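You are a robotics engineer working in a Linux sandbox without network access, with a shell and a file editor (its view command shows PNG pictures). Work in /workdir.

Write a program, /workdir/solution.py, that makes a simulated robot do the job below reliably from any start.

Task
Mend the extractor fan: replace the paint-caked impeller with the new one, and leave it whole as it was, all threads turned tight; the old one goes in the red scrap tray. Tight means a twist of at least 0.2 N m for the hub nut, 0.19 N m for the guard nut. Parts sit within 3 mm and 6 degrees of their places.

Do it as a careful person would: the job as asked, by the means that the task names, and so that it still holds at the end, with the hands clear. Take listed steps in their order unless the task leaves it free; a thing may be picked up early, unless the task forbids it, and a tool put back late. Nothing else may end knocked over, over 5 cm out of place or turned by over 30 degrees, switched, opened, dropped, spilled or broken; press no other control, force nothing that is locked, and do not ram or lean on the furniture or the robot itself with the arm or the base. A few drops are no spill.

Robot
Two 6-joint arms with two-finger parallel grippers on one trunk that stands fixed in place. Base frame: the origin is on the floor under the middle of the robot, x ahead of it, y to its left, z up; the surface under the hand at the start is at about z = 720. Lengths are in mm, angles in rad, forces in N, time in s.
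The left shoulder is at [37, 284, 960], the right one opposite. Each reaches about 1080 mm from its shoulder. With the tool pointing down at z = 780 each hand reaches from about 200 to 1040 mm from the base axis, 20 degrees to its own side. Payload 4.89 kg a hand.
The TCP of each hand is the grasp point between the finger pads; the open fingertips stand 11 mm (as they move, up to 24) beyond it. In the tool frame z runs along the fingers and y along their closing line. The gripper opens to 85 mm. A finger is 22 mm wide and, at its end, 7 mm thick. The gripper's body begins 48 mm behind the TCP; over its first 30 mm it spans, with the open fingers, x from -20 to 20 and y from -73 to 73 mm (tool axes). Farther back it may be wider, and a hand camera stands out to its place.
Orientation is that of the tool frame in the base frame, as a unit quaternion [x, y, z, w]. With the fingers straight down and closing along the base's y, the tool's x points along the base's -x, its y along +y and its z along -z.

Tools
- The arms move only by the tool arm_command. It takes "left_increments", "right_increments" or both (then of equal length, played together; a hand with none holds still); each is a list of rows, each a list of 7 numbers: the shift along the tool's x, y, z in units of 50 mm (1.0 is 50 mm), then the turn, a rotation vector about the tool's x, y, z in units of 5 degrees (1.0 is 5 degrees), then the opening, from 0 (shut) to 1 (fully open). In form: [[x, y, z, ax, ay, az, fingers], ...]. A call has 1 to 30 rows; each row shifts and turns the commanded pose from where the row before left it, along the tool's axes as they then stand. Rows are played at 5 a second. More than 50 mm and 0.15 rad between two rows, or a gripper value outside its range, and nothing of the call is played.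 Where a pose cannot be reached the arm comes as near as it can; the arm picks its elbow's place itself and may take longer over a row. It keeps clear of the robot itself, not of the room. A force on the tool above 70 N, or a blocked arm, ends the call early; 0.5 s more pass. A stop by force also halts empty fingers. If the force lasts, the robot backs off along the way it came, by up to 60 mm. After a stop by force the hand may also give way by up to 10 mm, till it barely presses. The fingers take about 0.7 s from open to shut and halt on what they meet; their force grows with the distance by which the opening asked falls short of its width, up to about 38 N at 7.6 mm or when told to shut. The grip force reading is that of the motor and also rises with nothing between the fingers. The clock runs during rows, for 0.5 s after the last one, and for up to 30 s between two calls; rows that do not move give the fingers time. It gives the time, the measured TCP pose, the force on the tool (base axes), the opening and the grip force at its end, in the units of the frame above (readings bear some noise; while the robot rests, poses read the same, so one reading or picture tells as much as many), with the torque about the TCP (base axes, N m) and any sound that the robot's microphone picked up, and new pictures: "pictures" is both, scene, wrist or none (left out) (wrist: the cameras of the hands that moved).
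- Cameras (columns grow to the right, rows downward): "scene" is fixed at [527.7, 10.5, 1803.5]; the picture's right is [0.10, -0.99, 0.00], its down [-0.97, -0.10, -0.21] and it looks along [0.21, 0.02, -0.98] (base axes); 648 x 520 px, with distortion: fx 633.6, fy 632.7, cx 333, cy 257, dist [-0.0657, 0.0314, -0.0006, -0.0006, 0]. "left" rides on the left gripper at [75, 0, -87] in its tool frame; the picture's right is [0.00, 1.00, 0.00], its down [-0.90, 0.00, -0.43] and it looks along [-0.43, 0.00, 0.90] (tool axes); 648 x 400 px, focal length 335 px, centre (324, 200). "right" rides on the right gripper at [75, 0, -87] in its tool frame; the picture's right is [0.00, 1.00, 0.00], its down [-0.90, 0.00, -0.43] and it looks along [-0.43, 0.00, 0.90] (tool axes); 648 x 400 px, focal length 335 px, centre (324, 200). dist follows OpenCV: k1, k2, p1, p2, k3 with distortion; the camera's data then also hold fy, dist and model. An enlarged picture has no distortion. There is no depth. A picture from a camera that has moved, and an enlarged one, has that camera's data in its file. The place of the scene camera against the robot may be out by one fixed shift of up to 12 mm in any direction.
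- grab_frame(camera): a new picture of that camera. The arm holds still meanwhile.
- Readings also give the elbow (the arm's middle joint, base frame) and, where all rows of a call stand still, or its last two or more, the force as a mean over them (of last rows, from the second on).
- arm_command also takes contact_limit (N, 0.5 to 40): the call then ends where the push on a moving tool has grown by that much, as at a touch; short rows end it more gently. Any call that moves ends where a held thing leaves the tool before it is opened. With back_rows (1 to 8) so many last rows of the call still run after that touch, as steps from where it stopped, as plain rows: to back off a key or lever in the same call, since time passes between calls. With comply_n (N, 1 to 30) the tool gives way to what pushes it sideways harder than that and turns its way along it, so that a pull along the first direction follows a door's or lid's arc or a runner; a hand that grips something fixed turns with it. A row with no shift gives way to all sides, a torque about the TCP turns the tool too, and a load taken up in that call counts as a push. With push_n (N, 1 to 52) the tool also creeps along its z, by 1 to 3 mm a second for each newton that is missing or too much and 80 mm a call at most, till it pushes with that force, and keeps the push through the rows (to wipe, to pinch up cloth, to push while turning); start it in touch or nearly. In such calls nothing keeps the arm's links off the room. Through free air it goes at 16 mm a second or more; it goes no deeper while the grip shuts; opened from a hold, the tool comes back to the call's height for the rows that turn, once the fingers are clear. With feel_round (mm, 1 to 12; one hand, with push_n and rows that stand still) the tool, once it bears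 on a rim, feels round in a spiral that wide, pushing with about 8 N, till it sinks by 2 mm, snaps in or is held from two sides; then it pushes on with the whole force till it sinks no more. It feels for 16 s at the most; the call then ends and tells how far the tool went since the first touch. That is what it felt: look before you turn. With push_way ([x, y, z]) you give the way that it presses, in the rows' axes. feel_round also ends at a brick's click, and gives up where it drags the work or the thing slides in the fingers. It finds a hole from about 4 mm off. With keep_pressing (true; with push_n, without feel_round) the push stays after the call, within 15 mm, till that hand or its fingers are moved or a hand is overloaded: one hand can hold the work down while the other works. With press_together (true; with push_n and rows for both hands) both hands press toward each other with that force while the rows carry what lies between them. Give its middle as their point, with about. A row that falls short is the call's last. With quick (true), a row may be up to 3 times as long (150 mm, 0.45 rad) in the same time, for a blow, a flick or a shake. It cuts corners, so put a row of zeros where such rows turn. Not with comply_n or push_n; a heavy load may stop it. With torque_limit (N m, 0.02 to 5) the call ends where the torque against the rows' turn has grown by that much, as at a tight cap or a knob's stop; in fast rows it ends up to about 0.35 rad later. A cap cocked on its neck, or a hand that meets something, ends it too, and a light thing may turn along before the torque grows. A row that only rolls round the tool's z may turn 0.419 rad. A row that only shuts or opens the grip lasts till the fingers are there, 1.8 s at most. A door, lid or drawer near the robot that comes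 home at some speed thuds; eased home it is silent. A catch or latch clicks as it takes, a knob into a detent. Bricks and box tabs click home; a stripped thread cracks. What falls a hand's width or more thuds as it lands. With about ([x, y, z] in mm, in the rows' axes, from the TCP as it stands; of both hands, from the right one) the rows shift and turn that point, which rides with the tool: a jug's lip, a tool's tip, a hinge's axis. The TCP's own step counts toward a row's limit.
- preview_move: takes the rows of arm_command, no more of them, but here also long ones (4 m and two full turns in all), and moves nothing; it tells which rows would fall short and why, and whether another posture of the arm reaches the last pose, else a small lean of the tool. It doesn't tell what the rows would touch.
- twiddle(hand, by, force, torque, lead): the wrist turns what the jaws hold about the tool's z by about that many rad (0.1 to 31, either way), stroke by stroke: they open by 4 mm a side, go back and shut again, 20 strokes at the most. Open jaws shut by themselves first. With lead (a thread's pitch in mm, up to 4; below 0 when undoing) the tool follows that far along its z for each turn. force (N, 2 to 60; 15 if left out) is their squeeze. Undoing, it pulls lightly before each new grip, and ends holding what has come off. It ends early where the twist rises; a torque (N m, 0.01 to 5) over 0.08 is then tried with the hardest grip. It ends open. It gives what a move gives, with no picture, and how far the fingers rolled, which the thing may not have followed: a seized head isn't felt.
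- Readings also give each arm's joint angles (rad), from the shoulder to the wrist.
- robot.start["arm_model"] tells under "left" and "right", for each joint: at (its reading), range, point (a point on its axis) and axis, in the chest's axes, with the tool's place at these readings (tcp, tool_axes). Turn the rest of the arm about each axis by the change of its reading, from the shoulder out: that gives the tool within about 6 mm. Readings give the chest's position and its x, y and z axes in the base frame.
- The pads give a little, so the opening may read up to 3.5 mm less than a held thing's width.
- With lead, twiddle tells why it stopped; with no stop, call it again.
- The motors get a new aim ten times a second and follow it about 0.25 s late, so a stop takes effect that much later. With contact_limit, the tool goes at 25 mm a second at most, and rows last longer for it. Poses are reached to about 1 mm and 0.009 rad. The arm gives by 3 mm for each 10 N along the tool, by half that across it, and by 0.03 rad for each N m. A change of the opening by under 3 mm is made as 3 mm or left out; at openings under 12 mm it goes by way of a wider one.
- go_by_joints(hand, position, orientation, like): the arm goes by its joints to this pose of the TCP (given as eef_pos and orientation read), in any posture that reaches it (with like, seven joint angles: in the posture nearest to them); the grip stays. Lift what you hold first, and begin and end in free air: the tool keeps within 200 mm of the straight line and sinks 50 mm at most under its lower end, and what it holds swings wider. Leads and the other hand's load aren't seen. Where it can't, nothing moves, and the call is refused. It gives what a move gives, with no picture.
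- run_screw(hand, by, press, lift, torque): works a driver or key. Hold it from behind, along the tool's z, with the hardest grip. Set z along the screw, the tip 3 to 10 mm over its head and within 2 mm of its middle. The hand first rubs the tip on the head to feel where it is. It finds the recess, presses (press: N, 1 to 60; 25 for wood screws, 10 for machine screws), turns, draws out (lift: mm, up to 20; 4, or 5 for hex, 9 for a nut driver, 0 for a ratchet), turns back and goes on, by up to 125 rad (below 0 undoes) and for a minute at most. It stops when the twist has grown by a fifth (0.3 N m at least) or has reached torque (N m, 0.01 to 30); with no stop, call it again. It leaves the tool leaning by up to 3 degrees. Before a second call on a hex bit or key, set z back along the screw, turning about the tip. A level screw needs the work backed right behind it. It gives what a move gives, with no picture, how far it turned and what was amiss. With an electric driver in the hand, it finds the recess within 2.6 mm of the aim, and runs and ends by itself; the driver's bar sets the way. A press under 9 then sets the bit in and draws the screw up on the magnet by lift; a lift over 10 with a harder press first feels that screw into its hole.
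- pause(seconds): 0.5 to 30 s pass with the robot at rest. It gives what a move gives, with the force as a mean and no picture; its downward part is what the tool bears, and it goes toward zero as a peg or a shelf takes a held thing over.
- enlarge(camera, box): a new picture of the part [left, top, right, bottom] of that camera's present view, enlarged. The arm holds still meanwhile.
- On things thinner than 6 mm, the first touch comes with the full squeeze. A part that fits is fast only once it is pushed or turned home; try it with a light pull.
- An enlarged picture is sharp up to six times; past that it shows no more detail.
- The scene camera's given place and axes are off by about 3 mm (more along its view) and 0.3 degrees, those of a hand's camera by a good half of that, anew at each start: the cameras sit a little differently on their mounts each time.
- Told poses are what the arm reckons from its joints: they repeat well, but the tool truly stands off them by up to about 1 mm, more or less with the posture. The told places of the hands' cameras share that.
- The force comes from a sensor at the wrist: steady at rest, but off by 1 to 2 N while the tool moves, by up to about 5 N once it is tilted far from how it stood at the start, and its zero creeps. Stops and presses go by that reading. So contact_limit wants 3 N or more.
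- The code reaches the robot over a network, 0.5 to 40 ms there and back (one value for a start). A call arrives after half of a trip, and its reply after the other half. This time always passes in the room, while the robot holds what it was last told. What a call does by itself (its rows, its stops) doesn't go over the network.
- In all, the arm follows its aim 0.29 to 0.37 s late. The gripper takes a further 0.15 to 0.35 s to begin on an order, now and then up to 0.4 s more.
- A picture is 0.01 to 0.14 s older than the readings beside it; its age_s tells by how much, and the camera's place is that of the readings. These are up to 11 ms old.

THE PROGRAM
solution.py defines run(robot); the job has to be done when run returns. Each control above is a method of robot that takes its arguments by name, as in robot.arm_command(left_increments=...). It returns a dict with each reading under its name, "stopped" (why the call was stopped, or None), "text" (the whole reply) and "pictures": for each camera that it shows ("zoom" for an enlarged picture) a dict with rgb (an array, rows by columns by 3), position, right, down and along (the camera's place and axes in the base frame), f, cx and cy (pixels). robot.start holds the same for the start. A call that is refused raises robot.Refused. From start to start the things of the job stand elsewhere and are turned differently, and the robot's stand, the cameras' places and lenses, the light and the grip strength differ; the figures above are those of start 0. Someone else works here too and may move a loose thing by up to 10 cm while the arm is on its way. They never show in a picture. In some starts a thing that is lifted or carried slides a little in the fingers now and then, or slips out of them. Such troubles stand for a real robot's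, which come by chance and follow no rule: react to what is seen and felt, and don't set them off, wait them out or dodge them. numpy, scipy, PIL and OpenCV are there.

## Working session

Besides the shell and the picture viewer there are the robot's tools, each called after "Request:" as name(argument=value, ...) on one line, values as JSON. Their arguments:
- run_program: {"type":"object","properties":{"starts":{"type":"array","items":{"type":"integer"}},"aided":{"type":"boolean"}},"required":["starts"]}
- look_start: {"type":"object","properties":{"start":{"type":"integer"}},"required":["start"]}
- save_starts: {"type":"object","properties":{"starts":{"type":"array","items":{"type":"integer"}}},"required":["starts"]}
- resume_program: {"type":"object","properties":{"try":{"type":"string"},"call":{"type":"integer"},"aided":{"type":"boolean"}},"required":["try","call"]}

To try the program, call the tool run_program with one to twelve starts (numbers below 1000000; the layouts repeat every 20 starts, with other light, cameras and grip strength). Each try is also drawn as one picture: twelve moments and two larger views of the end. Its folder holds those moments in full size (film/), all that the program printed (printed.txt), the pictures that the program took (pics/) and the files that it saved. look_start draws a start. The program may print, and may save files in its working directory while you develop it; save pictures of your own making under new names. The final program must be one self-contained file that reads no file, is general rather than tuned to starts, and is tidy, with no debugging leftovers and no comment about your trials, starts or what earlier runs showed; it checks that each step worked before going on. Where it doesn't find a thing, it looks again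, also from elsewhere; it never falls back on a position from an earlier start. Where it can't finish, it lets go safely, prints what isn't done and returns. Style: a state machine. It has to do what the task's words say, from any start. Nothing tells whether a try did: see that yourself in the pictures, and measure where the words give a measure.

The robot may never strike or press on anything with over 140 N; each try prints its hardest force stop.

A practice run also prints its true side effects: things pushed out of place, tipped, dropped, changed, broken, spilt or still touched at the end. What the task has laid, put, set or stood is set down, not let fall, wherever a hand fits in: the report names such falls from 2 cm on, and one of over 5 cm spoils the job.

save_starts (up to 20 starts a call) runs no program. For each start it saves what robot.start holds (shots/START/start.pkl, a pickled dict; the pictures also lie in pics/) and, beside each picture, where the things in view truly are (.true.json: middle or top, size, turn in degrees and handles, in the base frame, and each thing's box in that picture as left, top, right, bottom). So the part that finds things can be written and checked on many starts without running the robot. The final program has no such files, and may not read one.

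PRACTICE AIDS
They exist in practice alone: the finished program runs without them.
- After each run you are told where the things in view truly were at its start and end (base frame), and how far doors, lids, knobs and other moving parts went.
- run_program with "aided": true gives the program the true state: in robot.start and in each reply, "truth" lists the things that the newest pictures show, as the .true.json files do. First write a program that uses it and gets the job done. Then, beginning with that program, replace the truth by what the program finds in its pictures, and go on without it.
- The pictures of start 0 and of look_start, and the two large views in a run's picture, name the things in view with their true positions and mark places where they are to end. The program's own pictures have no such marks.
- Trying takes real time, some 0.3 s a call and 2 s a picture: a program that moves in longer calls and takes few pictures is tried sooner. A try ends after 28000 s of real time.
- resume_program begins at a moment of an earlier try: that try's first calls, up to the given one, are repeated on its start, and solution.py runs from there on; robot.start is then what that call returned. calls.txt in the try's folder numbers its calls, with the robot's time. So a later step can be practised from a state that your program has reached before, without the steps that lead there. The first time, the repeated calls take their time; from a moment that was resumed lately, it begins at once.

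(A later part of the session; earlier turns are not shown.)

```bash
cd /workdir && grep -n "== STATE\|SETBACK" runs/019_start0/log.txt && awk '/== STATE take off the first guard nut/,/== STATE take off the second guard nut/' runs/019_start0/log.txt | cut -c1-200
```

```text
10:== STATE draw back the left arm call 0 real 0
12:== STATE find the fan call 1 real 3
35:== STATE find the new impeller call 25 real 26
47:== STATE take off the first guard nut call 37 real 39
163:== STATE take off the second guard nut call 136 real 248
279:== STATE take off the guard call 231 real 431
303:== STATE take off the hub nut call 256 real 461
414:== STATE take off the old impeller call 351 real 646
437:== STATE put the old impeller in the scrap tray call 376 real 689
475:== STATE fetch the new impeller call 415 real 748
496:== STATE put on the new impeller call 437 real 782
553:== STATE tighten the hub nut call 489 real 871
689:== STATE put on the guard call 613 real 1038
703:!! SETBACK put on the guard : Setback('the fingers did not get round the guard')
706:== STATE put on the guard call 630 real 1049
756:== STATE tighten the first guard nut call 682 real 1089
927:== STATE tighten the second guard nut call 839 real 1344
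1084:== STATE take the hands away call 982 real 1697
== STATE take off the first guard nut call 37 real 39
  #38 l travel<go_home             t=55.9 n7 [480.  240.6 898.7] e [ 0.   0.6 -1.3] [-0.  -0.3 -0. ] F [0.7, -1.3, -1.9] Tz 0.17 gap 85.1 j6 -129 
  #39 r travel<visit_housing       t=60.3 n19 [828.6 -96.9 890.5] e [ 2.4 -2.2 -2.1] [-0.2  0.2 -0.3] F [-0.6, 0.2, 0.3] Tz 0.0 gap 85.1 j6 14 
      fit follow_housing<visit_housing BASE_PLATE v [10] [826.15 -94.9  727.64   0.   -90.  ] d [-0.01 -0.24 -0.  ] stray 0.57 share 0.96
  #42 r open<measure               t=62.8 n1 [828.6 -97.  890.5] e [ 0.  -0.1  0. ] [-0.  0. -0.] F [0.3, -0.1, 0.2] Tz -0.01 gap 46.4 j6 14 
  #43 r travel<measure             t=66.1 n13 [826.2  -8.2 889.7] e [0.3 0.5 0.1] [-0.2  0.   0. ] F [0.1, 0.1, 0.5] Tz 0.0 gap 46.4 j6 -61 
  #46 r measure<pick               t=69.9 n11 [826.3  -8.7 889.9] e [ 0.4 -0.   0.3] [ 0.2 -0.1 -0.1] F [-0.1, 0.2, -0.2] Tz 0.0 gap 46.4 j6 19 
      search GUARD_NUT v 11 near [825.9   -8.65 804.64] best [826.5   -8.65 804.64   0.   -89.82] [0.83 0.25 0.19 0.17] 0.0s
      search GUARD_NUT v 12 near [825.9   -8.65 804.64] best [826.5   -8.65 804.64   0.   -89.82] [0.71 0.22 0.22 0.19] 0.0s
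      fit measure<pick GUARD_NUT v [11, 12] [826.78  -8.42 804.97   0.95 -89.82] d [0.28 0.23 0.33] stray 0.48 share 0.74
  #49 r settle<pick                t=72.5 n4 [827.6  -8.7 851.4] e [ 0.8 -0.3  0.6] [ 0.2 -0.1  0. ] F [0.3, 0.0, 0.7] Tz 0.01 gap 46.4 j6 19 
  #50 r settle<pick                t=73.5 n2 [826.1  -7.7 850. ] e [-0.7  0.7 -0.8] [0.2 0.  0. ] F [0.4, 0.6, 0.2] Tz 0.0 gap 46.4 j6 19 
  #51 r settle<pick                t=74.5 n2 [826.4  -8.8 850.9] e [-0.4 -0.4  0.1] [-0.3 -0.1 -0. ] F [0.3, 0.2, 0.5] Tz 0.0 gap 46.4 j6 19 
  #52 r settle<pick                t=75.5 n2 [827.3  -8.4 851.6] e [0.5 0.  0.8] [0.2 0.  0. ] F [0.3, -0.2, 0.6] Tz 0.01 gap 46.4 j6 19 
  #53 r pick<take_off_nut          t=77.2 n5 [826.1  -8.4 834.2] e [-0.7  0.  -0.8] [-0.3 -0.1 -0. ] F [0.3, 0.3, 0.9] Tz 0.01 gap 46.4 j6 19 
      fit pick<take_off_nut GUARD_NUT v [13] [826.05  -8.85 804.96   0.03 -89.82] d [-0.72 -0.43 -0.  ] stray 0.84 share 0.82
      feel pick<take_off_nut [0.68 0.01] rel [0.68 0.01]
  #59 r open<shut_on               t=83.1 n1 [826.   -8.9 834.3] e [-0.8 -0.5 -0.7] [-0.3 -0.1 -0. ] F [0.4, -2.8, 1.3] Tz 0.0 gap 25.9 j6 19 
      fit pick<take_off_nut GUARD_NUT v [14] [826.09  -8.25 804.95   0.03 -89.82] d [-0.69  0.17 -0.02] stray 0.71 share 0.75
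      feel is_fast<unscrew [1.05 0.  ] rel [ 0.37 -0.01]
  #63 r is_fast<unscrew            t=86.0 n1 [826.   -8.9 834.3] e [-0.8 -0.5 -3.6] [-0.3 -0.1 -0. ] F [1.1, -2.9, -4.1] Tz 0.01 gap 25.9 j6 19 
      feel is_fast<unscrew [-4.41  0.  ] rel [-5.09 -0.01]
  #65 r is_fast<unscrew            t=88.7 n1 [826.   -8.9 834.3] e [-0.8 -0.5 -1.1] [-0.3 -0.1 -0. ] F [0.8, 0.0, -1.5] Tz 0.0 gap 25.9 j6 19 
  #66 r roll_to<unscrew            t=90.9 n8 [824.2  -8.9 834.8] e [-2.6 -0.5 -1. ] [-0.2  0.5  0. ] F [-7.6, -2.6, -2.1] Tz -0.03 gap 25.9 j6 -158 
            T guard nut0 (825.0, -9.0, 813.0, 87.0, 0)
      feel is_fast<unscrew [-1.66 -0.02] rel [-2.34 -0.03]
  #68 r is_fast<unscrew            t=92.8 n1 [824.4  -8.9 834.8] e [-2.4 -0.5 -2.6] [-0.2  0.5  0.2] F [-6.7, -1.4, -3.4] Tz -0.03 gap 25.9 j6 -158 
      feel is_fast<unscrew [-3.54 -0.03] rel [-4.22 -0.04]
  #70 r is_fast<unscrew            t=94.6 n1 [824.5  -8.9 834.8] e [-2.3 -0.5 -0.5] [-0.2  0.5  0.2] F [-6.5, -0.8, -2.0] Tz -0.04 gap 25.9 j6 -158 
  #71 r open<regrip                t=97.1 n1 [824.2  -8.7 833.9] e [-2.6 -0.3 -1.4] [-0.2  0.  -0.2] F [0.3, -0.1, 0.6] Tz -0.01 gap 38.9 j6 -157 
  #72 r regrip<unscrew             t=100.5 n14 [826.6  -8.5 835.3] e [-0.2 -0.1 -0. ] [ 0.  -0.1 -0.3] F [-0.1, -0.1, 0.3] Tz -0.01 gap 38.9 j6 158 
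  #73 r open<shut_on               t=101.8 n1 [826.3  -8.6 834.5] e [-0.5 -0.2 -0.8] [-0.   0.4  0.2] F [-1.2, 0.3, 0.1] Tz -0.02 gap 25.9 j6 157 
  #74 r roll_to<unscrew            t=105.4 n14 [826.5  -8.7 835.4] e [-0.3 -0.3 -0.8] [-0.2  0.   0.1] F [-0.5, -1.4, -1.1] Tz -0.01 gap 25.9 j6 -157 
            T guard nut0 (825.0, -9.0, 814.0, 42.0, 0)
      feel is_fast<unscrew [-1.41  0.03] rel [-2.09  0.02]
  #76 r is_fast<unscrew            t=107.2 n1 [826.5  -8.6 835.4] e [-0.3 -0.2 -2.5] [-0.2  0.  -0. ] F [0.0, -2.8, -5.3] Tz 0.03 gap 25.9 j6 -157 
            T guard nut0 (826.0, -9.0, 814.0, 42.0, 0)
      feel is_fast<unscrew [-4.96  0.02] rel [-5.64  0.01]
  #78 r is_fast<unscrew            t=109.1 n1 [826.5  -8.6 835.4] e [-0.3 -0.2  0.3] [-0.2  0.  -0. ] F [-0.3, -0.6, 0.1] Tz 0.01 gap 25.9 j6 -157 
  #79 r open<regrip                t=110.3 n1 [826.5  -8.6 835.5] e [-0.3 -0.2  0.4] [-0.2  0.  -0. ] F [0.0, 0.1, 0.4] Tz 0.0 gap 38.9 j6 -157 
  #80 r regrip<unscrew             t=113.7 n14 [826.4  -8.2 836. ] e [-0.4  0.2  0.9] [-0.1  0.1 -0.3] F [-0.2, -0.1, 0.0] Tz -0.01 gap 38.9 j6 158 
  #81 r open<shut_on               t=115.1 n1 [826.4  -8.1 836. ] e [-0.4  0.3  0.9] [-0.   0.1 -0.2] F [-0.4, 0.5, 0.7] Tz -0.01 gap 25.9 j6 158 
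  #82 r roll_to<unscrew            t=118.6 n14 [826.7  -8.8 836.5] e [-0.1 -0.4  0.6] [-0.2 -0.1  0. ] F [-0.5, -3.1, 0.6] Tz -0.04 gap 25.9 j6 -158 
            T guard nut0 (826.0, -9.0, 815.0, -3.0, 0)
      feel is_fast<unscrew [ 0.54 -0.03] rel [-0.14 -0.04]
  #84 r is_fast<unscrew            t=120.4 n1 [826.7  -8.8 836.6] e [-0.1 -0.4 -2. ] [-0.2 -0.1  0. ] F [0.1, -0.7, -6.6] Tz 0.02 gap 25.9 j6 -158 
      feel is_fast<unscrew [-7.68  0.02] rel [-8.36  0.01]
  #86 r is_fast<unscrew            t=122.2 n1 [826.7  -8.8 836.5] e [-0.1 -0.4  2.1] [-0.2 -0.1  0. ] F [-1.7, -1.0, 0.8] Tz 0.01 gap 25.9 j6 -158 
  #87 r open<regrip                t=123.5 n1 [826.8  -8.8 835.6] e [ 0.  -0.4  1.2] [-0.2 -0.1  0. ] F [0.1, -0.4, 0.6] Tz -0.01 gap 38.9 j6 -158 
  #88 r regrip<unscrew             t=126.9 n14 [826.8  -8.2 836.1] e [0.  0.2 1.7] [-0.1  0.2 -0.3] F [0.6, 0.2, 0.8] Tz -0.01 gap 38.9 j6 157 
  #89 r open<shut_on               t=128.1 n1 [826.8  -8.2 835.3] e [0.  0.2 0.9] [ 0.   0.3 -0.3] F [-0.2, 0.5, 0.1] Tz -0.01 gap 25.9 j6 157 
  #90 r roll_to<unscrew            t=131.7 n14 [827.   -8.6 836.1] e [ 0.2 -0.2  0.8] [-0.2  0.1 -0.1] F [0.6, -0.8, -2.6] Tz -0.04 gap 25.9 j6 -158 
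            T fan guard (826.0, -95.0, 811.0, -90.0, 0)
            T guard nut0 (826.0, -9.0, 816.0, -48.0, 0)
            T paint-caked impeller (826.0, -98.0, 768.0, -90.0, 0)
            T fan housing (826.0, -95.0, 770.0, -90.0, 0)
      feel is_fast<unscrew [-2.85  0.  ] rel [-3.53 -0.01]
  #92 r is_fast<unscrew            t=133.6 n1 [827.   -8.7 836.1] e [ 0.2 -0.3  2.6] [-0.2  0.1 -0.1] F [-0.2, -0.2, 1.5] Tz -0.01 gap 25.9 j6 -158 
  #93 r open<regrip                t=134.8 n1 [826.9  -9.  835.3] e [ 0.1 -0.6  1.8] [-0.2  0.1 -0.1] F [-0.2, 0.2, 0.3] Tz -0.01 gap 38.9 j6 -158 
  #94 r regrip<unscrew             t=138.2 n14 [826.6  -8.2 835. ] e [-0.2  0.2  1.5] [-0.1  0.3 -0.3] F [0.6, -0.1, 0.4] Tz 0.0 gap 38.9 j6 158 
  #95 r open<shut_on               t=139.7 n1 [826.6  -8.1 835.1] e [-0.2  0.3  1.6] [-0.1  0.3  0.2] F [0.5, -0.3, 0.9] Tz 0.0 gap 25.9 j6 157 
  #96 r roll_to<unscrew            t=143.1 n14 [827.   -8.7 836. ] e [ 0.2 -0.3  1.6] [-0.2  0.   0.3] F [-0.5, -2.7, -1.6] Tz -0.03 gap 25.9 j6 -158 
            T guard nut0 (826.0, -9.0, 817.0, -93.0, 0)
      feel is_fast<unscrew [-1.72 -0.03] rel [-2.4  -0.04]
  #98 r is_fast<unscrew            t=144.9 n1 [827.   -8.7 836. ] e [ 0.2 -0.3  0. ] [-0.2  0.   0.2] F [0.1, -0.8, -4.6] Tz 0.02 gap 25.9 j6 -158 
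      feel is_fast<unscrew [-4.99  0.02] rel [-5.67  0.01]
  #100 r is_fast<unscrew            t=146.9 n1 [827.   -8.7 836. ] e [ 0.2 -0.3  2.9] [-0.2  0.   0.2] F [-0.6, -0.2, 1.7] Tz 0.01 gap 25.9 j6 -158 
  #101 r open<regrip                t=148.3 n1 [826.7  -8.6 834.9] e [-0.1 -0.2  1.8] [-0.2  0.   0.2] F [0.1, 0.3, 0.1] Tz -0.02 gap 38.9 j6 -158 
  #102 r regrip<unscrew             t=151.8 n14 [826.8  -8.7 835.6] e [ 0.  -0.3  2.5] [-0.   0.1  0. ] F [-0.1, -0.2, 0.0] Tz -0.01 gap 38.9 j6 158 
  #103 r open<shut_on               t=153.2 n1 [826.5  -8.3 835.5] e [-0.3  0.1  2.4] [-0.1  0.2 -0.1] F [-1.4, 1.5, 0.5] Tz -0.02 gap 25.9 j6 158 
  #104 r roll_to<unscrew            t=156.6 n14 [826.7  -8.9 836.2] e [-0.1 -0.5  2.2] [-0.2 -0.1  0. ] F [-0.1, -0.2, -0.2] Tz -0.03 gap 25.9 j6 -157 
            T guard nut0 (826.0, -9.0, 818.0, -138.0, 0)
      feel is_fast<unscrew [0.17 0.01] rel [-0.51  0.  ]
  #106 r is_fast<unscrew            t=158.4 n1 [826.7  -8.9 836.2] e [-0.1 -0.5 -0.3] [-0.2 -0.1 -0.1] F [0.1, -0.2, -7.1] Tz 0.01 gap 25.9 j6 -157 
      feel is_fast<unscrew [-7.83  0.02] rel [-8.51  0.01]
  #108 r is_fast<unscrew            t=160.3 n1 [826.7  -8.9 836.2] e [-0.1 -0.5  4. ] [-0.2 -0.1 -0.1] F [-2.0, -0.8, 0.4] Tz 0.01 gap 25.9 j6 -157 
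  #109 r open<regrip                t=161.5 n1 [826.7  -8.6 835.1] e [-0.1 -0.2  2.9] [-0.2 -0.1 -0.1] F [0.3, -0.5, 0.4] Tz -0.01 gap 39.6 j6 -157 
  #110 r regrip<unscrew             t=164.9 n14 [826.4  -8.  834.9] e [-0.4  0.4  2.7] [-0.3  0.1  0. ] F [0.1, -0.2, 0.2] Tz 0.0 gap 39.6 j6 158 
  #111 r open<shut_on               t=166.2 n1 [826.5  -8.3 835. ] e [-0.3  0.1  2.8] [-0.4  0.1  0. ] F [1.2, -0.4, 0.6] Tz 0.02 gap 25.9 j6 158 
  #112 r roll_to<unscrew            t=169.8 n14 [826.4  -8.8 835.6] e [-0.4 -0.4  2.5] [-0.1  0.  -0.1] F [0.0, -0.1, 0.3] Tz -0.04 gap 25.9 j6 -157 
            T guard nut0 (826.0, -9.0, 819.0, 177.0, 0)
      feel is_fast<unscrew [ 0.56 -0.01] rel [-0.12 -0.02]
  #114 r is_fast<unscrew            t=171.6 n1 [826.4  -8.8 835.6] e [-0.4 -0.4 -0.2] [-0.2  0.  -0.1] F [0.0, 0.1, -6.3] Tz -0.02 gap 25.9 j6 -157 
      feel is_fast<unscrew [-7.45  0.  ] rel [-8.13 -0.01]
  #116 r is_fast<unscrew            t=173.4 n1 [826.4  -8.8 835.6] e [-0.4 -0.4  3.9] [-0.1  0.  -0.1] F [-2.1, -1.0, 0.6] Tz -0.02 gap 25.9 j6 -157 
  #117 r open<regrip                t=174.7 n1 [826.6  -8.6 834.7] e [-0.2 -0.2  3. ] [-0.1  0.  -0.1] F [0.2, -0.3, 0.7] Tz -0.01 gap 39.6 j6 -157 
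  #118 r regrip<unscrew             t=178.1 n14 [826.5  -8.4 835.2] e [-0.3  0.   3.5] [-0.1  0.2  0. ] F [0.4, -0.4, 0.5] Tz -0.02 gap 39.6 j6 158 
  #119 r open<shut_on               t=179.5 n1 [826.5  -8.3 835.1] e [-0.3  0.1  3.4] [-0.1  0.2  0. ] F [0.1, 0.4, 0.4] Tz -0.02 gap 25.9 j6 157 
  #120 r roll_to<unscrew            t=182.9 n14 [826.6  -8.5 836.7] e [-0.2 -0.1  4.1] [-0.2 -0.1 -0. ] F [0.0, -0.3, 0.0] Tz -0.01 gap 25.9 j6 -157 
            T guard nut0 (826.0, -8.0, 820.0, 131.0, 1)
            T guard nut1 (826.0, -181.0, 813.0, -90.0, 0)
      feel is_fast<unscrew [ 0.08 -0.02] rel [-0.6  -0.03]
  #122 r is_fast<unscrew            t=184.8 n1 [826.5  -8.4 838.4] e [-0.3  0.   3.3] [-0.2 -0.1 -0.2] F [-0.3, -0.1, 0.0] Tz -0.01 gap 25.9 j6 -157 
            T guard nut0 (826.0, -9.0, 822.0, 131.0, 1)
      feel is_fast<unscrew [-0.14 -0.01] rel [-0.82 -0.02]
  #124 r is_fast<unscrew            t=186.6 n1 [826.5  -8.6 840.5] e [-0.3 -0.2  3.1] [-0.2 -0.1 -0.2] F [0.1, -0.1, 0.0] Tz -0.02 gap 25.9 j6 -157 
            T guard nut0 (826.0, -9.0, 824.0, 131.0, 1)
      feel is_fast<unscrew [ 0.15 -0.02] rel [-0.53 -0.03]
  #126 r is_fast<unscrew            t=188.5 n1 [826.5  -8.7 843.6] e [-0.3 -0.3  3.7] [-0.2 -0.1 -0.2] F [-0.1, -0.5, 0.3] Tz -0.02 gap 25.9 j6 -157 
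            T guard nut0 (826.0, -9.0, 827.0, 131.0, 1)
      feel is_fast<unscrew [-0.01 -0.02] rel [-0.69 -0.03]
  #128 r is_fast<unscrew            t=190.3 n1 [826.6  -8.6 845.7] e [-0.2 -0.2  3.4] [-0.2 -0.1 -0.2] F [0.2, -0.1, 0.2] Tz -0.01 gap 25.9 j6 -157 
            T guard nut0 (826.0, -9.0, 829.0, 131.0, 1)
  #129 r lift<put_aside             t=191.7 n4 [826.4  -8.6 863.7] e [-0.4 -0.2  3.7] [-0.2 -0.1 -0.2] F [-0.1, -0.1, -0.1] Tz -0.02 gap 25.9 j6 -157 
            T guard nut0 (826.0, -9.0, 847.0, 131.0, 1)
  #130 r travel<put_aside           t=192.6 n1 [826.5  -8.6 863.7] e [-0.3 -0.2  3.7] [-0.2 -0.1 -0.2] F [-0.3, -0.5, 0.1] Tz -0.02 gap 25.9 j6 -157 
  #131 r roll_to<travel             t=194.6 n7 [826.6  -8.7 863.3] e [-0.2 -0.3  3.3] [-0.   0.2 -0.1] F [0.3, 0.0, 0.2] Tz -0.02 gap 25.9 j6 -0 
            T guard nut0 (827.0, -8.0, 847.0, -26.0, 0)
  #132 r travel<put_aside           t=199.0 n19 [ 555.2 -335.4  772. ] e [-0.9  0.1  5. ] [-0.2  0.  -0.2] F [0.3, 0.2, 0.4] Tz -0.02 gap 25.9 j6 -5 
            T guard nut0 (555.0, -335.0, 756.0, -46.0, 0)
  #133 r travel<put_aside           t=200.2 n3 [ 556.2 -334.9  766.8] e [ 0.1  0.6 -0.2] [-0.2  0.   0.3] F [-0.1, -0.2, 0.2] Tz 0.0 gap 25.9 j6 -6 
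            T guard nut0 (557.0, -335.0, 750.0, -45.0, 0)
  #134 r lower<put_aside            t=203.0 n11 [ 556.5 -334.9  744.9] e [ 0.3 -0.  -0.1] [ 0. -0.  0.] F [0.1, -0.3, 0.6] Tz 0.0 gap 25.9 j6 -6 
            T guard nut0 (557.0, -335.0, 728.0, -45.0, 0)
  #135 r open<release               t=204.3 n1 [ 556.5 -334.9  744.8] e [ 0.3 -0.  -0.2] [ 0. -0.  0.] F [0.4, -0.4, 0.9] Tz -0.01 gap 46.4 j6 -6 
  #136 r release<put_aside          t=205.1 n1 [ 556.3 -335.   775.7] e [ 0.1 -0.2  0.7] [ 0.  -0.1  0. ] F [-0.1, -0.5, 0.3] Tz -0.03 gap 46.4 j6 -6 
== STATE take off the second guard nut call 136 real 248
```

```bash
cd /workdir && awk '/== STATE tighten the hub nut/,/== STATE put on the guard call 630/' runs/019_start0/log.txt | cut -c1-190 | grep -v "feel screw_home" | head -130
```

```text
== STATE tighten the hub nut call 489 real 871
  #490 r travel<visit_housing       t=708.1 n4 [828.1 -95.4 892.7] e [-0.2 -1.1  0.1] [0.3 0.  0.1] F [0.3, 0.5, 0.1] Tz -0.02 gap 56.3 j6 14 
      fit follow_housing<visit_housing BASE_PLATE v [56] [828.23 -94.19 727.64   0.   -89.96] d [-0.1   0.15 -0.  ] stray 0.18 share 0.83
  #493 r open<measure               t=710.4 n1 [828.  -95.4 892.5] e [-0.1  0.  -0.2] [-0.1 -0.   0. ] F [0.2, 0.3, 0.3] Tz -0.01 gap 46.4 j6 14 
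  #494 r travel<measure             t=713.9 n14 [ 556.5 -204.4  799.5] e [-0.2  0.4 -0.1] [-0.   0.1  0. ] F [0.5, 0.6, 0.7] Tz -0.01 gap 46.4 j6 -71 
  #497 r measure<pick               t=717.8 n11 [ 556.6 -204.3  799.6] e [-0.1  0.5 -0. ] [-0.1  0.1 -0.3] F [-0.1, 0.5, 0.3] Tz -0.01 gap 46.4 j6 10 
      search HUB_NUT v 57 near [ 556.64 -204.96  715.33] best [ 559.24 -203.66  715.33    0.    -89.96] [0.83 0.23 0.2  0.13] 0.0s
      search HUB_NUT v 58 near [ 556.64 -204.96  715.33] best [ 561.19 -204.96  715.33    0.    -89.96] [0.83 0.29 0.15 0.14] 0.0s
      fit measure<pick HUB_NUT v [57, 58] [ 559.45 -204.66  719.25    0.89  -89.97] d [0.31 0.43 0.46] stray 0.70 share 0.75
  #500 r settle<pick                t=720.1 n3 [ 559.7 -203.9  764.9] e [ 0.2  0.8 -0.2] [-0.2 -0.3 -0.2] F [0.0, 0.6, 0.8] Tz 0.0 gap 46.4 j6 10 
  #501 r settle<pick                t=721.1 n2 [ 559.4 -204.7  765.1] e [-0.1 -0.   0. ] [0.3 0.2 0.3] F [0.0, 0.6, 0.9] Tz 0.0 gap 46.4 j6 9 
  #502 r settle<pick                t=722.2 n2 [ 559.3 -204.8  765. ] e [-0.2 -0.1 -0.1] [-0.2 -0.1 -0.2] F [0.0, 0.5, 1.2] Tz 0.01 gap 46.4 j6 9 
  #503 r pick<put_on_nut            t=723.9 n5 [ 559.8 -204.9  748.8] e [ 0.3 -0.2  0.2] [-0.2 -0.2 -0.2] F [0.2, 0.5, 0.8] Tz 0.0 gap 46.4 j6 9 
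      fit pick<put_on_nut HUB_NUT v [59] [ 559.01 -204.8   719.26    0.02  -89.97] d [-0.45 -0.14  0.01] stray 0.47 share 0.85
      feel pick<put_on_nut [0.81 0.  ] rel [-0.04  0.01]
  #509 r open<shut_on               t=730.0 n1 [ 559.7 -204.9  748.8] e [ 0.2 -0.2  0.2] [-0.2 -0.2 -0.2] F [0.1, 0.2, 0.6] Tz 0.0 gap 28.1 j6 9 
            T hub nut (557.0, -205.0, 728.0, -44.0, 1)
      fit pick<put_on_nut HUB_NUT v [60] [ 559.1  -204.43  719.24    0.01  -89.97] d [-0.35  0.23 -0.01] stray 0.42 share 1.00
      feel is_fast<put_on_nut [0.71 0.  ] rel [-0.1  0. ]
  #513 r is_fast<put_on_nut         t=732.9 n1 [ 559.5 -204.7  751.2] e [ 0.  -0.  -0.1] [-0.2 -0.2 -0.2] F [0.1, 0.0, 0.2] Tz -0.02 gap 28.1 j6 9 
            T hub nut (557.0, -205.0, 731.0, -44.0, 1)
      feel is_fast<put_on_nut [ 0.07 -0.01] rel [-0.74 -0.01]
  #515 r is_fast<put_on_nut         t=734.8 n1 [ 559.6 -204.8  753.1] e [ 0.1 -0.1 -0.5] [-0.2 -0.2 -0.2] F [0.3, 0.3, 0.4] Tz -0.02 gap 28.1 j6 9 
            T hub nut (557.0, -205.0, 733.0, -44.0, 1)
      feel is_fast<put_on_nut [ 0.09 -0.01] rel [-0.72 -0.01]
  #517 r is_fast<put_on_nut         t=736.6 n1 [ 559.6 -204.9  756.3] e [ 0.1 -0.2  0.3] [-0.2 -0.2 -0.2] F [-0.4, 0.4, 0.0] Tz -0.02 gap 28.1 j6 9 
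            T hub nut (557.0, -205.0, 736.0, -44.0, 1)
      feel is_fast<put_on_nut [-0.08 -0.02] rel [-0.89 -0.02]
  #519 r is_fast<put_on_nut         t=738.4 n1 [ 559.5 -204.8  758.3] e [ 0.  -0.1 -0. ] [-0.2 -0.2 -0.2] F [-0.4, 0.8, -0.5] Tz -0.01 gap 28.1 j6 9 
            T hub nut (557.0, -205.0, 738.0, -44.0, 1)
  #520 r lift<bring_to_seat         t=739.5 n2 [ 559.3 -204.9  767.2] e [-0.2 -0.2  0. ] [-0.2 -0.2 -0.2] F [-0.2, 0.2, 0.1] Tz -0.01 gap 28.1 j6 9 
            T hub nut (557.0, -205.0, 747.0, -44.0, 1)
  #521 r travel<bring_to_seat       t=743.1 n15 [829.1 -95.9 859.8] e [ 0.  -1.  -0.4] [-0.2 -0.2 -0.2] F [0.0, -0.4, 0.5] Tz 0.0 gap 28.1 j6 14 
            T hub nut (827.0, -96.0, 839.0, -44.0, 1)
      fit follow_housing<bring_to_seat BASE_PLATE v [61] [828.12 -94.21 727.64   0.   -89.88] d [-0.21  0.13 -0.  ] stray 0.41 share 0.88
      fit bring_to_seat<start_thread HUB_NUT v [62] [828.36 -94.89 830.94   0.02 -89.96] d [ 0.06  0.34 -0.  ] stray 0.35 share 0.79
  #526 r roll_to<start_thread       t=747.6 n8 [829.8 -95.2 860.5] e [0.7 0.7 0.7] [-0.1  0.   0.1] F [-0.1, 0.5, 0.6] Tz 0.0 gap 28.1 j6 -158 
            T hub nut (832.0, -96.0, 840.0, 128.0, 1)
  #527 r settle<line_up             t=749.1 n4 [828.2 -93.  821. ] e [0.5 0.6 0.8] [0.  0.2 0.1] F [-0.3, 0.4, 0.7] Tz 0.0 gap 28.1 j6 -158 
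            T hub nut (830.0, -93.0, 800.0, 128.0, 1)
  #528 r settle<line_up             t=750.1 n2 [827.9 -93.4 819.6] e [ 0.2  0.2 -0.6] [ 0.1 -0.2  0. ] F [0.0, 0.3, 0.2] Tz -0.01 gap 28.1 j6 -158 
            T hub nut (830.0, -93.0, 799.0, 128.0, 1)
  #529 r start_thread<put_on_nut    t=751.9 n5 [827.7 -93.  815.7] e [-0.   0.6  2.5] [ 0.1 -0.2  0. ] F [-0.1, 0.3, 1.5] Tz 0.0 gap 28.1 j6 -158 stopped in row 5 (right hand): the force on 
            T hub nut (830.0, -93.0, 795.0, 128.0, 1)
  #530 r roll_to<start_thread       t=755.8 n14 [825.7 -95.2 814.1] e [-2.  -2.2 -0.7] [-0.3  0.4 -0.4] F [-7.8, -5.4, 5.8] Tz 0.03 gap 27.5 j6 158 
            T hub nut (827.0, -94.0, 793.0, 180.0, 0)
      feel is_fast<start_thread [5.87 0.01] rel [5.06 0.01]
  #532 r is_fast<start_thread       t=757.6 n1 [825.8 -95.1 814.2] e [ 0.1  0.1 -5.2] [-0.2  0.2 -0. ] F [-5.0, -2.0, -2.7] Tz -0.02 gap 27.5 j6 158 
            T hub nut (827.0, -94.0, 793.0, -180.0, 0)
      feel is_fast<start_thread [-3.25 -0.02] rel [-4.06 -0.02]
  #534 r is_fast<start_thread       t=759.5 n1 [825.9 -95.  814.2] e [ 0.2  0.2 -3.2] [-0.4  0.1  0.1] F [-4.9, -2.0, -0.4] Tz -0.02 gap 27.5 j6 158 
  #535 r open<regrip                t=761.1 n1 [825.8 -95.  814.1] e [ 0.1  0.2 -3.3] [-0.5  0.1 -0.1] F [-0.1, 0.3, 0.5] Tz 0.0 gap 39.6 j6 158 
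  #536 r regrip<screw_home          t=764.5 n14 [827.4 -93.7 815.7] e [ 1.7  1.5 -1.7] [ 0.1 -0.3  0.5] F [-0.2, 0.1, 0.6] Tz -0.01 gap 39.6 j6 -158 
  #537 r open<shut_on               t=766.0 n1 [827.5 -94.4 816. ] e [ 1.8  0.8 -1.4] [-0.  -0.2  0.4] F [-0.5, -2.2, 0.5] Tz 0.0 gap 27.5 j6 -158 
            T hub nut (827.0, -94.0, 793.0, -179.0, 0)
  #538 r screw_home<put_on_nut      t=766.8 n1 [827.5 -94.4 816. ] e [ 1.8  0.8 -1.3] [-0.1 -0.3  0.6] F [-0.9, -2.6, 2.4] Tz 0.02 gap 27.5 j6 -154 
            T hub nut (827.0, -94.0, 793.0, 177.0, 0)
  #542 r roll_to<screw_home         t=773.2 n14 [827.2 -93.9 814.9] e [ 1.5  1.3 -1.6] [ 0.1 -0.3  0.3] F [0.2, -0.8, 2.9] Tz 0.03 gap 27.5 j6 158 
            T hub nut (827.0, -94.0, 792.0, -134.0, 0)
  #543 r open<regrip                t=774.5 n1 [827.2 -94.1 814. ] e [ 1.5  1.1 -2.5] [ 0.1 -0.3  0.3] F [0.0, 0.3, 0.6] Tz -0.01 gap 39.2 j6 158 
  #544 r regrip<screw_home          t=777.9 n14 [827.2 -94.  813.2] e [ 1.5  1.2 -3.3] [ 0.2 -0.1  0.7] F [0.1, 0.1, -0.1] Tz 0.0 gap 39.2 j6 -158 
  #545 r open<shut_on               t=779.3 n1 [827.1 -94.3 813.6] e [ 1.4  0.9 -2.9] [ 0.1 -0.1  0.2] F [-0.7, -1.1, 0.4] Tz 0.0 gap 27.5 j6 -157 
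  #546 r roll_to<screw_home         t=783.1 n14 [826.9 -94.1 812.7] e [ 1.2  1.1 -2.9] [ 0.3 -0.4  0.2] F [-0.1, -0.9, 0.4] Tz 0.02 gap 27.5 j6 157 
            T hub nut (827.0, -94.0, 791.0, -88.0, 0)
  #547 r open<regrip                t=784.6 n1 [826.9 -94.1 812.8] e [ 1.2  1.1 -2.8] [ 0.3 -0.4  0.2] F [-0.2, 0.1, 0.4] Tz 0.0 gap 39.2 j6 157 
  #548 r regrip<screw_home          t=788.0 n14 [827.4 -93.8 812.1] e [ 1.7  1.4 -3.5] [ 0.4 -0.4  0.6] F [0.0, 0.0, -0.3] Tz 0.0 gap 39.2 j6 -158 
  #549 r open<shut_on               t=789.2 n1 [827.4 -94.1 812.4] e [ 1.7  1.1 -3.2] [ 0.3 -0.4  0.6] F [-0.4, -1.1, 0.4] Tz 0.0 gap 27.5 j6 -158 
            T hub nut (827.0, -94.0, 791.0, -87.0, 0)
  #550 r roll_to<screw_home         t=792.6 n14 [827.3 -93.8 811.7] e [ 1.6  1.4 -3. ] [ 0.3 -0.1  0.3] F [0.2, -0.5, 2.4] Tz 0.02 gap 27.2 j6 158 
            T new impeller (824.0, -91.0, 768.0, 126.0, 0)
            T hub nut (827.0, -94.0, 791.0, -43.0, 0)
  #551 r open<regrip                t=793.9 n1 [827.3 -93.9 810.8] e [ 1.6  1.3 -3.9] [ 0.3 -0.1  0.3] F [-0.6, 0.1, 0.8] Tz 0.0 gap 39.2 j6 158 
  #552 r regrip<screw_home          t=797.3 n14 [827.3 -93.7 811.2] e [ 1.6  1.5 -3.5] [ 0.  -0.4  0.5] F [-0.2, 0.3, 0.2] Tz 0.0 gap 39.2 j6 -157 
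  #553 r open<shut_on               t=798.5 n1 [827.4 -94.4 811.2] e [ 1.7  0.8 -3.5] [ 0.  -0.4  0.4] F [-0.5, -1.9, 1.0] Tz 0.0 gap 27.2 j6 -157 
            T hub nut (827.0, -94.0, 791.0, -42.0, 0)
  #554 r roll_to<screw_home         t=801.9 n14 [827.1 -93.7 810.3] e [ 1.4  1.5 -3.6] [ 0.3 -0.4  0.5] F [0.1, -0.9, 2.6] Tz 0.03 gap 27.2 j6 157 
            T hub nut (827.0, -94.0, 790.0, 4.0, 0)
  #555 r open<regrip                t=803.2 n1 [827.  -93.7 809.1] e [ 1.3  1.5 -4.8] [ 0.2 -0.3  0.5] F [-0.4, 0.2, 0.8] Tz 0.0 gap 39.2 j6 157 
            T hub nut (827.0, -94.0, 790.0, 3.0, 0)
  #556 r regrip<screw_home          t=806.7 n14 [827.3 -93.9 809.9] e [ 1.6  1.3 -4. ] [ 0.3 -0.5  0.4] F [-0.2, 0.0, 0.5] Tz -0.01 gap 39.2 j6 -158 
  #557 r open<shut_on               t=807.9 n1 [827.4 -94.2 810.1] e [ 1.7  1.  -3.8] [ 0.3 -0.5  0.5] F [-0.2, -3.1, 1.6] Tz -0.02 gap 27.2 j6 -158 
            T hub nut (827.0, -94.0, 790.0, 4.0, 0)
  #558 r roll_to<screw_home         t=811.3 n14 [827.2 -93.8 809. ] e [ 1.5  1.4 -4. ] [ 0.1 -0.3  0.5] F [-0.2, -0.9, 3.1] Tz 0.02 gap 27.2 j6 158 
            T hub nut (827.0, -94.0, 789.0, 49.0, 0)
  #559 r open<regrip                t=812.5 n1 [827.2 -93.8 807.9] e [ 1.5  1.4 -5.1] [ 0.2 -0.3  0.5] F [0.0, 0.0, 0.6] Tz -0.01 gap 39.2 j6 158 
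  #560 r regrip<screw_home          t=816.1 n14 [827.3 -93.8 808.2] e [ 1.6  1.4 -4.8] [ 0.3 -0.4  0.4] F [-0.7, 0.2, 0.5] Tz -0.01 gap 39.2 j6 -157 
  #561 r open<shut_on               t=817.3 n1 [827.3 -94.1 808.3] e [ 1.6  1.1 -4.7] [ 0.2 -0.5  0.4] F [-0.6, -1.1, 0.5] Tz -0.01 gap 27.2 j6 -157 
            T hub nut (827.0, -94.0, 789.0, 50.0, 0)
  #562 r roll_to<screw_home         t=820.7 n14 [827.3 -93.8 807.4] e [ 1.6  1.4 -4.7] [ 0.3 -0.1  0.5] F [0.4, -0.5, 2.5] Tz 0.07 gap 27.2 j6 158 
            T hub nut (827.0, -94.0, 788.0, 95.0, 0)
  #563 r open<regrip                t=822.0 n1 [827.3 -93.7 806.5] e [ 1.6  1.5 -5.6] [ 0.3 -0.1  0.4] F [0.4, -0.2, 0.4] Tz 0.0 gap 38.9 j6 158 
  #564 r regrip<screw_home          t=825.4 n14 [827.1 -93.8 806.8] e [ 1.4  1.4 -5.3] [ 0.3 -0.1  0.5] F [-0.1, -0.2, 0.0] Tz 0.0 gap 38.9 j6 -158 
  #565 r open<shut_on               t=826.6 n1 [827.3 -94.2 807.2] e [ 1.6  1.  -4.9] [ 0.3 -0.1  0.5] F [0.1, -0.6, 0.4] Tz -0.02 gap 27.2 j6 -158 
  #566 r roll_to<screw_home         t=827.5 n14 [827.3 -94.2 807.2] e [ 1.6  1.  -4. ] [  0.1  -0.1 -50.6] F [0.0, -0.3, 0.6] Tz -0.09 gap 25.9 j6 -151 stopped in row 2 (right hand): the tor
            T hub nut (827.0, -94.0, 788.0, 97.0, 0)
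  #567 r screw_home<put_on_nut      t=828.3 n1 [827.3 -94.2 807.2] e [ 0. -0.  0.] [ 0.  -0.   0.1] F [0.1, 0.0, 0.2] Tz 0.07 gap 25.9 j6 -147 
            T hub nut (827.0, -94.0, 788.0, 93.0, 0)
  #571 r roll_to<screw_home         t=832.3 n14 [827.3 -94.2 807.2] e [ 0.  -0.   0.9] [ -0.1   0.  -65.9] F [-0.1, -1.3, 0.6] Tz -0.17 gap 25.9 j6 -137 stopped in row 3 (right hand): the to
            T hub nut (827.0, -94.0, 788.0, 83.0, 0)
  #572 r screw_home<put_on_nut      t=833.2 n1 [827.3 -94.3 807.2] e [ 0.  -0.1  0. ] [0.  0.1 0.6] F [0.6, 1.7, 0.2] Tz 0.22 gap 25.9 j6 -133 
            T hub nut (827.0, -94.0, 788.0, 79.0, 0)
  #576 r roll_to<screw_home         t=837.1 n13 [827.3 -94.3 807.2] e [ 0.  -0.1  0.8] [ -0.1   0.  -74.2] F [0.3, 0.1, -0.5] Tz -0.24 gap 25.9 j6 -128 stopped in row 2 (right hand): the tor
            T hub nut (827.0, -94.0, 788.0, 75.0, 0)
  #577 r screw_home<put_on_nut      t=838.0 n1 [827.3 -94.3 807.1] e [ 0.  -0.  -0.1] [0.2 0.1 1.9] F [1.7, 0.5, 0.5] Tz 0.28 gap 25.9 j6 -126 
            T hub nut (827.0, -94.0, 788.0, 72.0, 0)
  #581 r screw_home<put_on_nut      t=841.8 n1 [827.3 -94.3 807.1] e [ 0.  -0.  -0.1] [0.2 0.1 2.1] F [1.1, -1.2, 0.0] Tz 0.33 gap 25.9 j6 -122 
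            T hub nut (827.0, -94.0, 788.0, 69.0, 0)
  #585 r screw_home<put_on_nut      t=845.7 n1 [827.3 -94.3 807.1] e [ 0.  -0.  -0.1] [ 0.  -0.   2.1] F [1.1, 0.9, 0.5] Tz 0.36 gap 25.9 j6 -118 
            T hub nut (827.0, -94.0, 788.0, 65.0, 0)
  #589 r screw_home<put_on_nut      t=849.5 n1 [827.3 -94.3 807.1] e [ 0.  -0.  -0.1] [ 0.  -0.   2.2] F [-1.7, -0.5, 1.9] Tz 0.46 gap 25.9 j6 -114 
            T hub nut (827.0, -94.0, 788.0, 61.0, 0)
  #593 r screw_home<put_on_nut      t=853.4 n1 [827.3 -94.3 807.1] e [ 0. -0. -0.] [ 0.  -0.   2.3] F [0.4, 0.0, 0.5] Tz 0.45 gap 25.9 j6 -110 
            T hub nut (827.0, -94.0, 788.0, 58.0, 0)
  #597 r screw_home<put_on_nut      t=857.4 n1 [827.2 -94.3 807.1] e [-0.1 -0.  -0. ] [ 0.  -0.   2.4] F [1.5, -0.1, -0.3] Tz 0.6 gap 25.9 j6 -106 
            T hub nut (827.0, -94.0, 788.0, 54.0, 0)
  #601 r screw_home<put_on_nut      t=861.2 n1 [827.2 -94.3 807. ] e [-0.1 -0.  -0.1] [ 0.  -0.   2.5] F [0.3, -0.4, 0.5] Tz 0.56 gap 25.9 j6 -103 
            T hub nut (827.0, -94.0, 788.0, 51.0, 0)
  #605 r open<release               t=865.5 n1 [827.3 -94.3 806.9] e [ 0.  -0.  -0.2] [-0.   0.1  1.3] F [0.4, -0.2, 0.6] Tz 0.0 gap 46.1 j6 -101 
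            T hub nut (827.0, -94.0, 788.0, 50.0, 0)
  #606 r release<put_on_nut         t=866.3 n1 [827.1 -94.3 836.8] e [-0.3  0.  -0.3] [-0.   0.1  1.3] F [0.1, 0.4, 0.0] Tz -0.03 gap 46.1 j6 -101 
  #607 r open<measure               t=867.2 n1 [827.2 -94.1 837.2] e [-0.2  0.2  0.1] [-0.   0.1  1.3] F [0.4, 0.1, 0.3] Tz -0.03 gap 46.1 j6 -101 
  #608 r travel<measure             t=869.2 n7 [827.1 -94.6 861.6] e [-0.2  0.2 -0.1] [ 0.3 -0.1  1.4] F [0.6, -0.1, 0.2] Tz -0.01 gap 46.1 j6 -68 
  #611 r measure<check_seated       t=873.1 n11 [827.1 -94.6 861.9] e [-0.2  0.2  0.2] [-0.2  0.1 -0.1] F [0.1, 0.0, 0.3] Tz -0.02 gap 46.1 j6 14 
      search HUB_NUT v 63 near [826.94 -95.18 777.45] best [828.24 -92.58 777.45   0.    26.51] [0.83 0.31 0.24 0.21] 0.0s
      search HUB_NUT v 64 near [826.94 -95.18 777.45] best [828.89 -93.23 777.45   0.    26.51] [0.76 0.25 0.22 0.19] 0.0s
      fit measure<check_seated HUB_NUT v [63, 64] [828.34 -93.84 780.12   1.92  26.49] d [ 0.18 -0.59  1.26] stray 1.43 share 0.71
== STATE put on the guard call 613 real 1038
  #614 r travel<visit_housing       t=875.6 n4 [828.2 -93.7 892.5] e [-0.1  0.6 -0.1] [-0.5  0.3 -0. ] F [0.2, -0.2, 0.5] Tz -0.01 gap 46.1 j6 14 
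      fit follow_housing<visit_housing BASE_PLATE v [65] [827.91 -93.94 727.64   0.   -90.04] d [-0.42  0.39 -0.  ] stray 0.75 share 0.82
  #617 r open<measure               t=878.1 n1 [828.2 -93.7 892.3] e [ 0.   0.  -0.2] [ 0.  0. -0.] F [0.6, -0.4, 0.2] Tz -0.01 gap 59.9 j6 14 
```

```bash
cd /workdir && grep -h "== STATE\|T fan housing" runs/019_start0/log.txt | cut -c1-100; echo; grep -h "== STATE\|T fan housing" runs/019_start3/log.txt | cut -c1-100; ls runs | tail -8; ls runs/019_start0 | head
```

```text
            T fan housing (825.0, -95.0, 770.0, -90.0, 0)
== STATE draw back the left arm call 0 real 0
== STATE find the fan call 1 real 3
== STATE find the new impeller call 25 real 26
== STATE take off the first guard nut call 37 real 39
            T fan housing (826.0, -95.0, 770.0, -90.0, 0)
== STATE take off the second guard nut call 136 real 248
            T fan housing (826.0, -94.0, 770.0, -90.0, 0)
            T fan housing (826.0, -95.0, 770.0, -90.0, 0)
            T fan housing (826.0, -94.0, 770.0, -90.0, 0)
== STATE take off the guard call 231 real 431
== STATE take off the hub nut call 256 real 461
            T fan housing (827.0, -94.0, 770.0, -90.0, 0)
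== STATE take off the old impeller call 351 real 646
== STATE put the old impeller in the scrap tray call 376 real 689
== STATE fetch the new impeller call 415 real 748
== STATE put on the new impeller call 437 real 782
== STATE tighten the hub nut call 489 real 871
== STATE put on the guard call 613 real 1038
== STATE put on the guard call 630 real 1049
== STATE tighten the first guard nut call 682 real 1089
            T fan housing (828.0, -94.0, 770.0, -91.0, 0)
            T fan housing (827.0, -94.0, 770.0, -91.0, 0)
            T fan housing (827.0, -94.0, 770.0, -90.0, 0)
            T fan housing (827.0, -94.0, 770.0, -91.0, 0)
== STATE tighten the second guard nut call 839 real 1344
            T fan housing (828.0, -93.0, 770.0, -90.0, 0)
            T fan housing (827.0, -93.0, 770.0, -91.0, 0)
            T fan housing (828.0, -93.0, 770.0, -91.0, 0)
== STATE take the hands away call 982 real 1697

            T fan housing (825.0, -45.0, 770.0, -90.0, 0)
== STATE draw back the left arm call 0 real 0
== STATE find the fan call 1 real 3
== STATE find the new impeller call 25 real 27
== STATE take off the first guard nut call 37 real 42
            T fan housing (825.0, -44.0, 770.0, -90.0, 0)
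== STATE take off the second guard nut call 134 real 248
            T fan housing (824.0, -44.0, 770.0, -90.0, 0)
== STATE take off the guard call 225 real 431
== STATE take off the hub nut call 253 real 463
            T fan housing (823.0, -44.0, 770.0, -90.0, 0)
== STATE take off the old impeller call 347 real 666
== STATE put the old impeller in the scrap tray call 374 real 710
== STATE fetch the new impeller call 411 real 769
== STATE put on the new impeller call 432 real 797
== STATE tighten the hub nut call 475 real 871
            T fan housing (823.0, -43.0, 770.0, -90.0, 0)
            T fan housing (822.0, -43.0, 770.0, -90.0, 0)
            T fan housing (823.0, -43.0, 770.0, -90.0, 0)
== STATE put on the guard call 612 real 1096
== STATE tighten the first guard nut call 654 real 1132
            T fan housing (822.0, -43.0, 770.0, -90.0, 0)
            T fan housing (822.0, -42.0, 770.0, -90.0, 0)
== STATE tighten the second guard nut call 814 real 1444
            T fan housing (822.0, -41.0, 770.0, -90.0, 0)
== STATE take the hands away call 962 real 1806
018_start29
018_start30
018_start31
018_start32
018_start35
018_start37
019_start0
019_start3
calls.txt
film
film.png
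fits.pkl
log.txt
pics
printed.txt
solution.py
v
```

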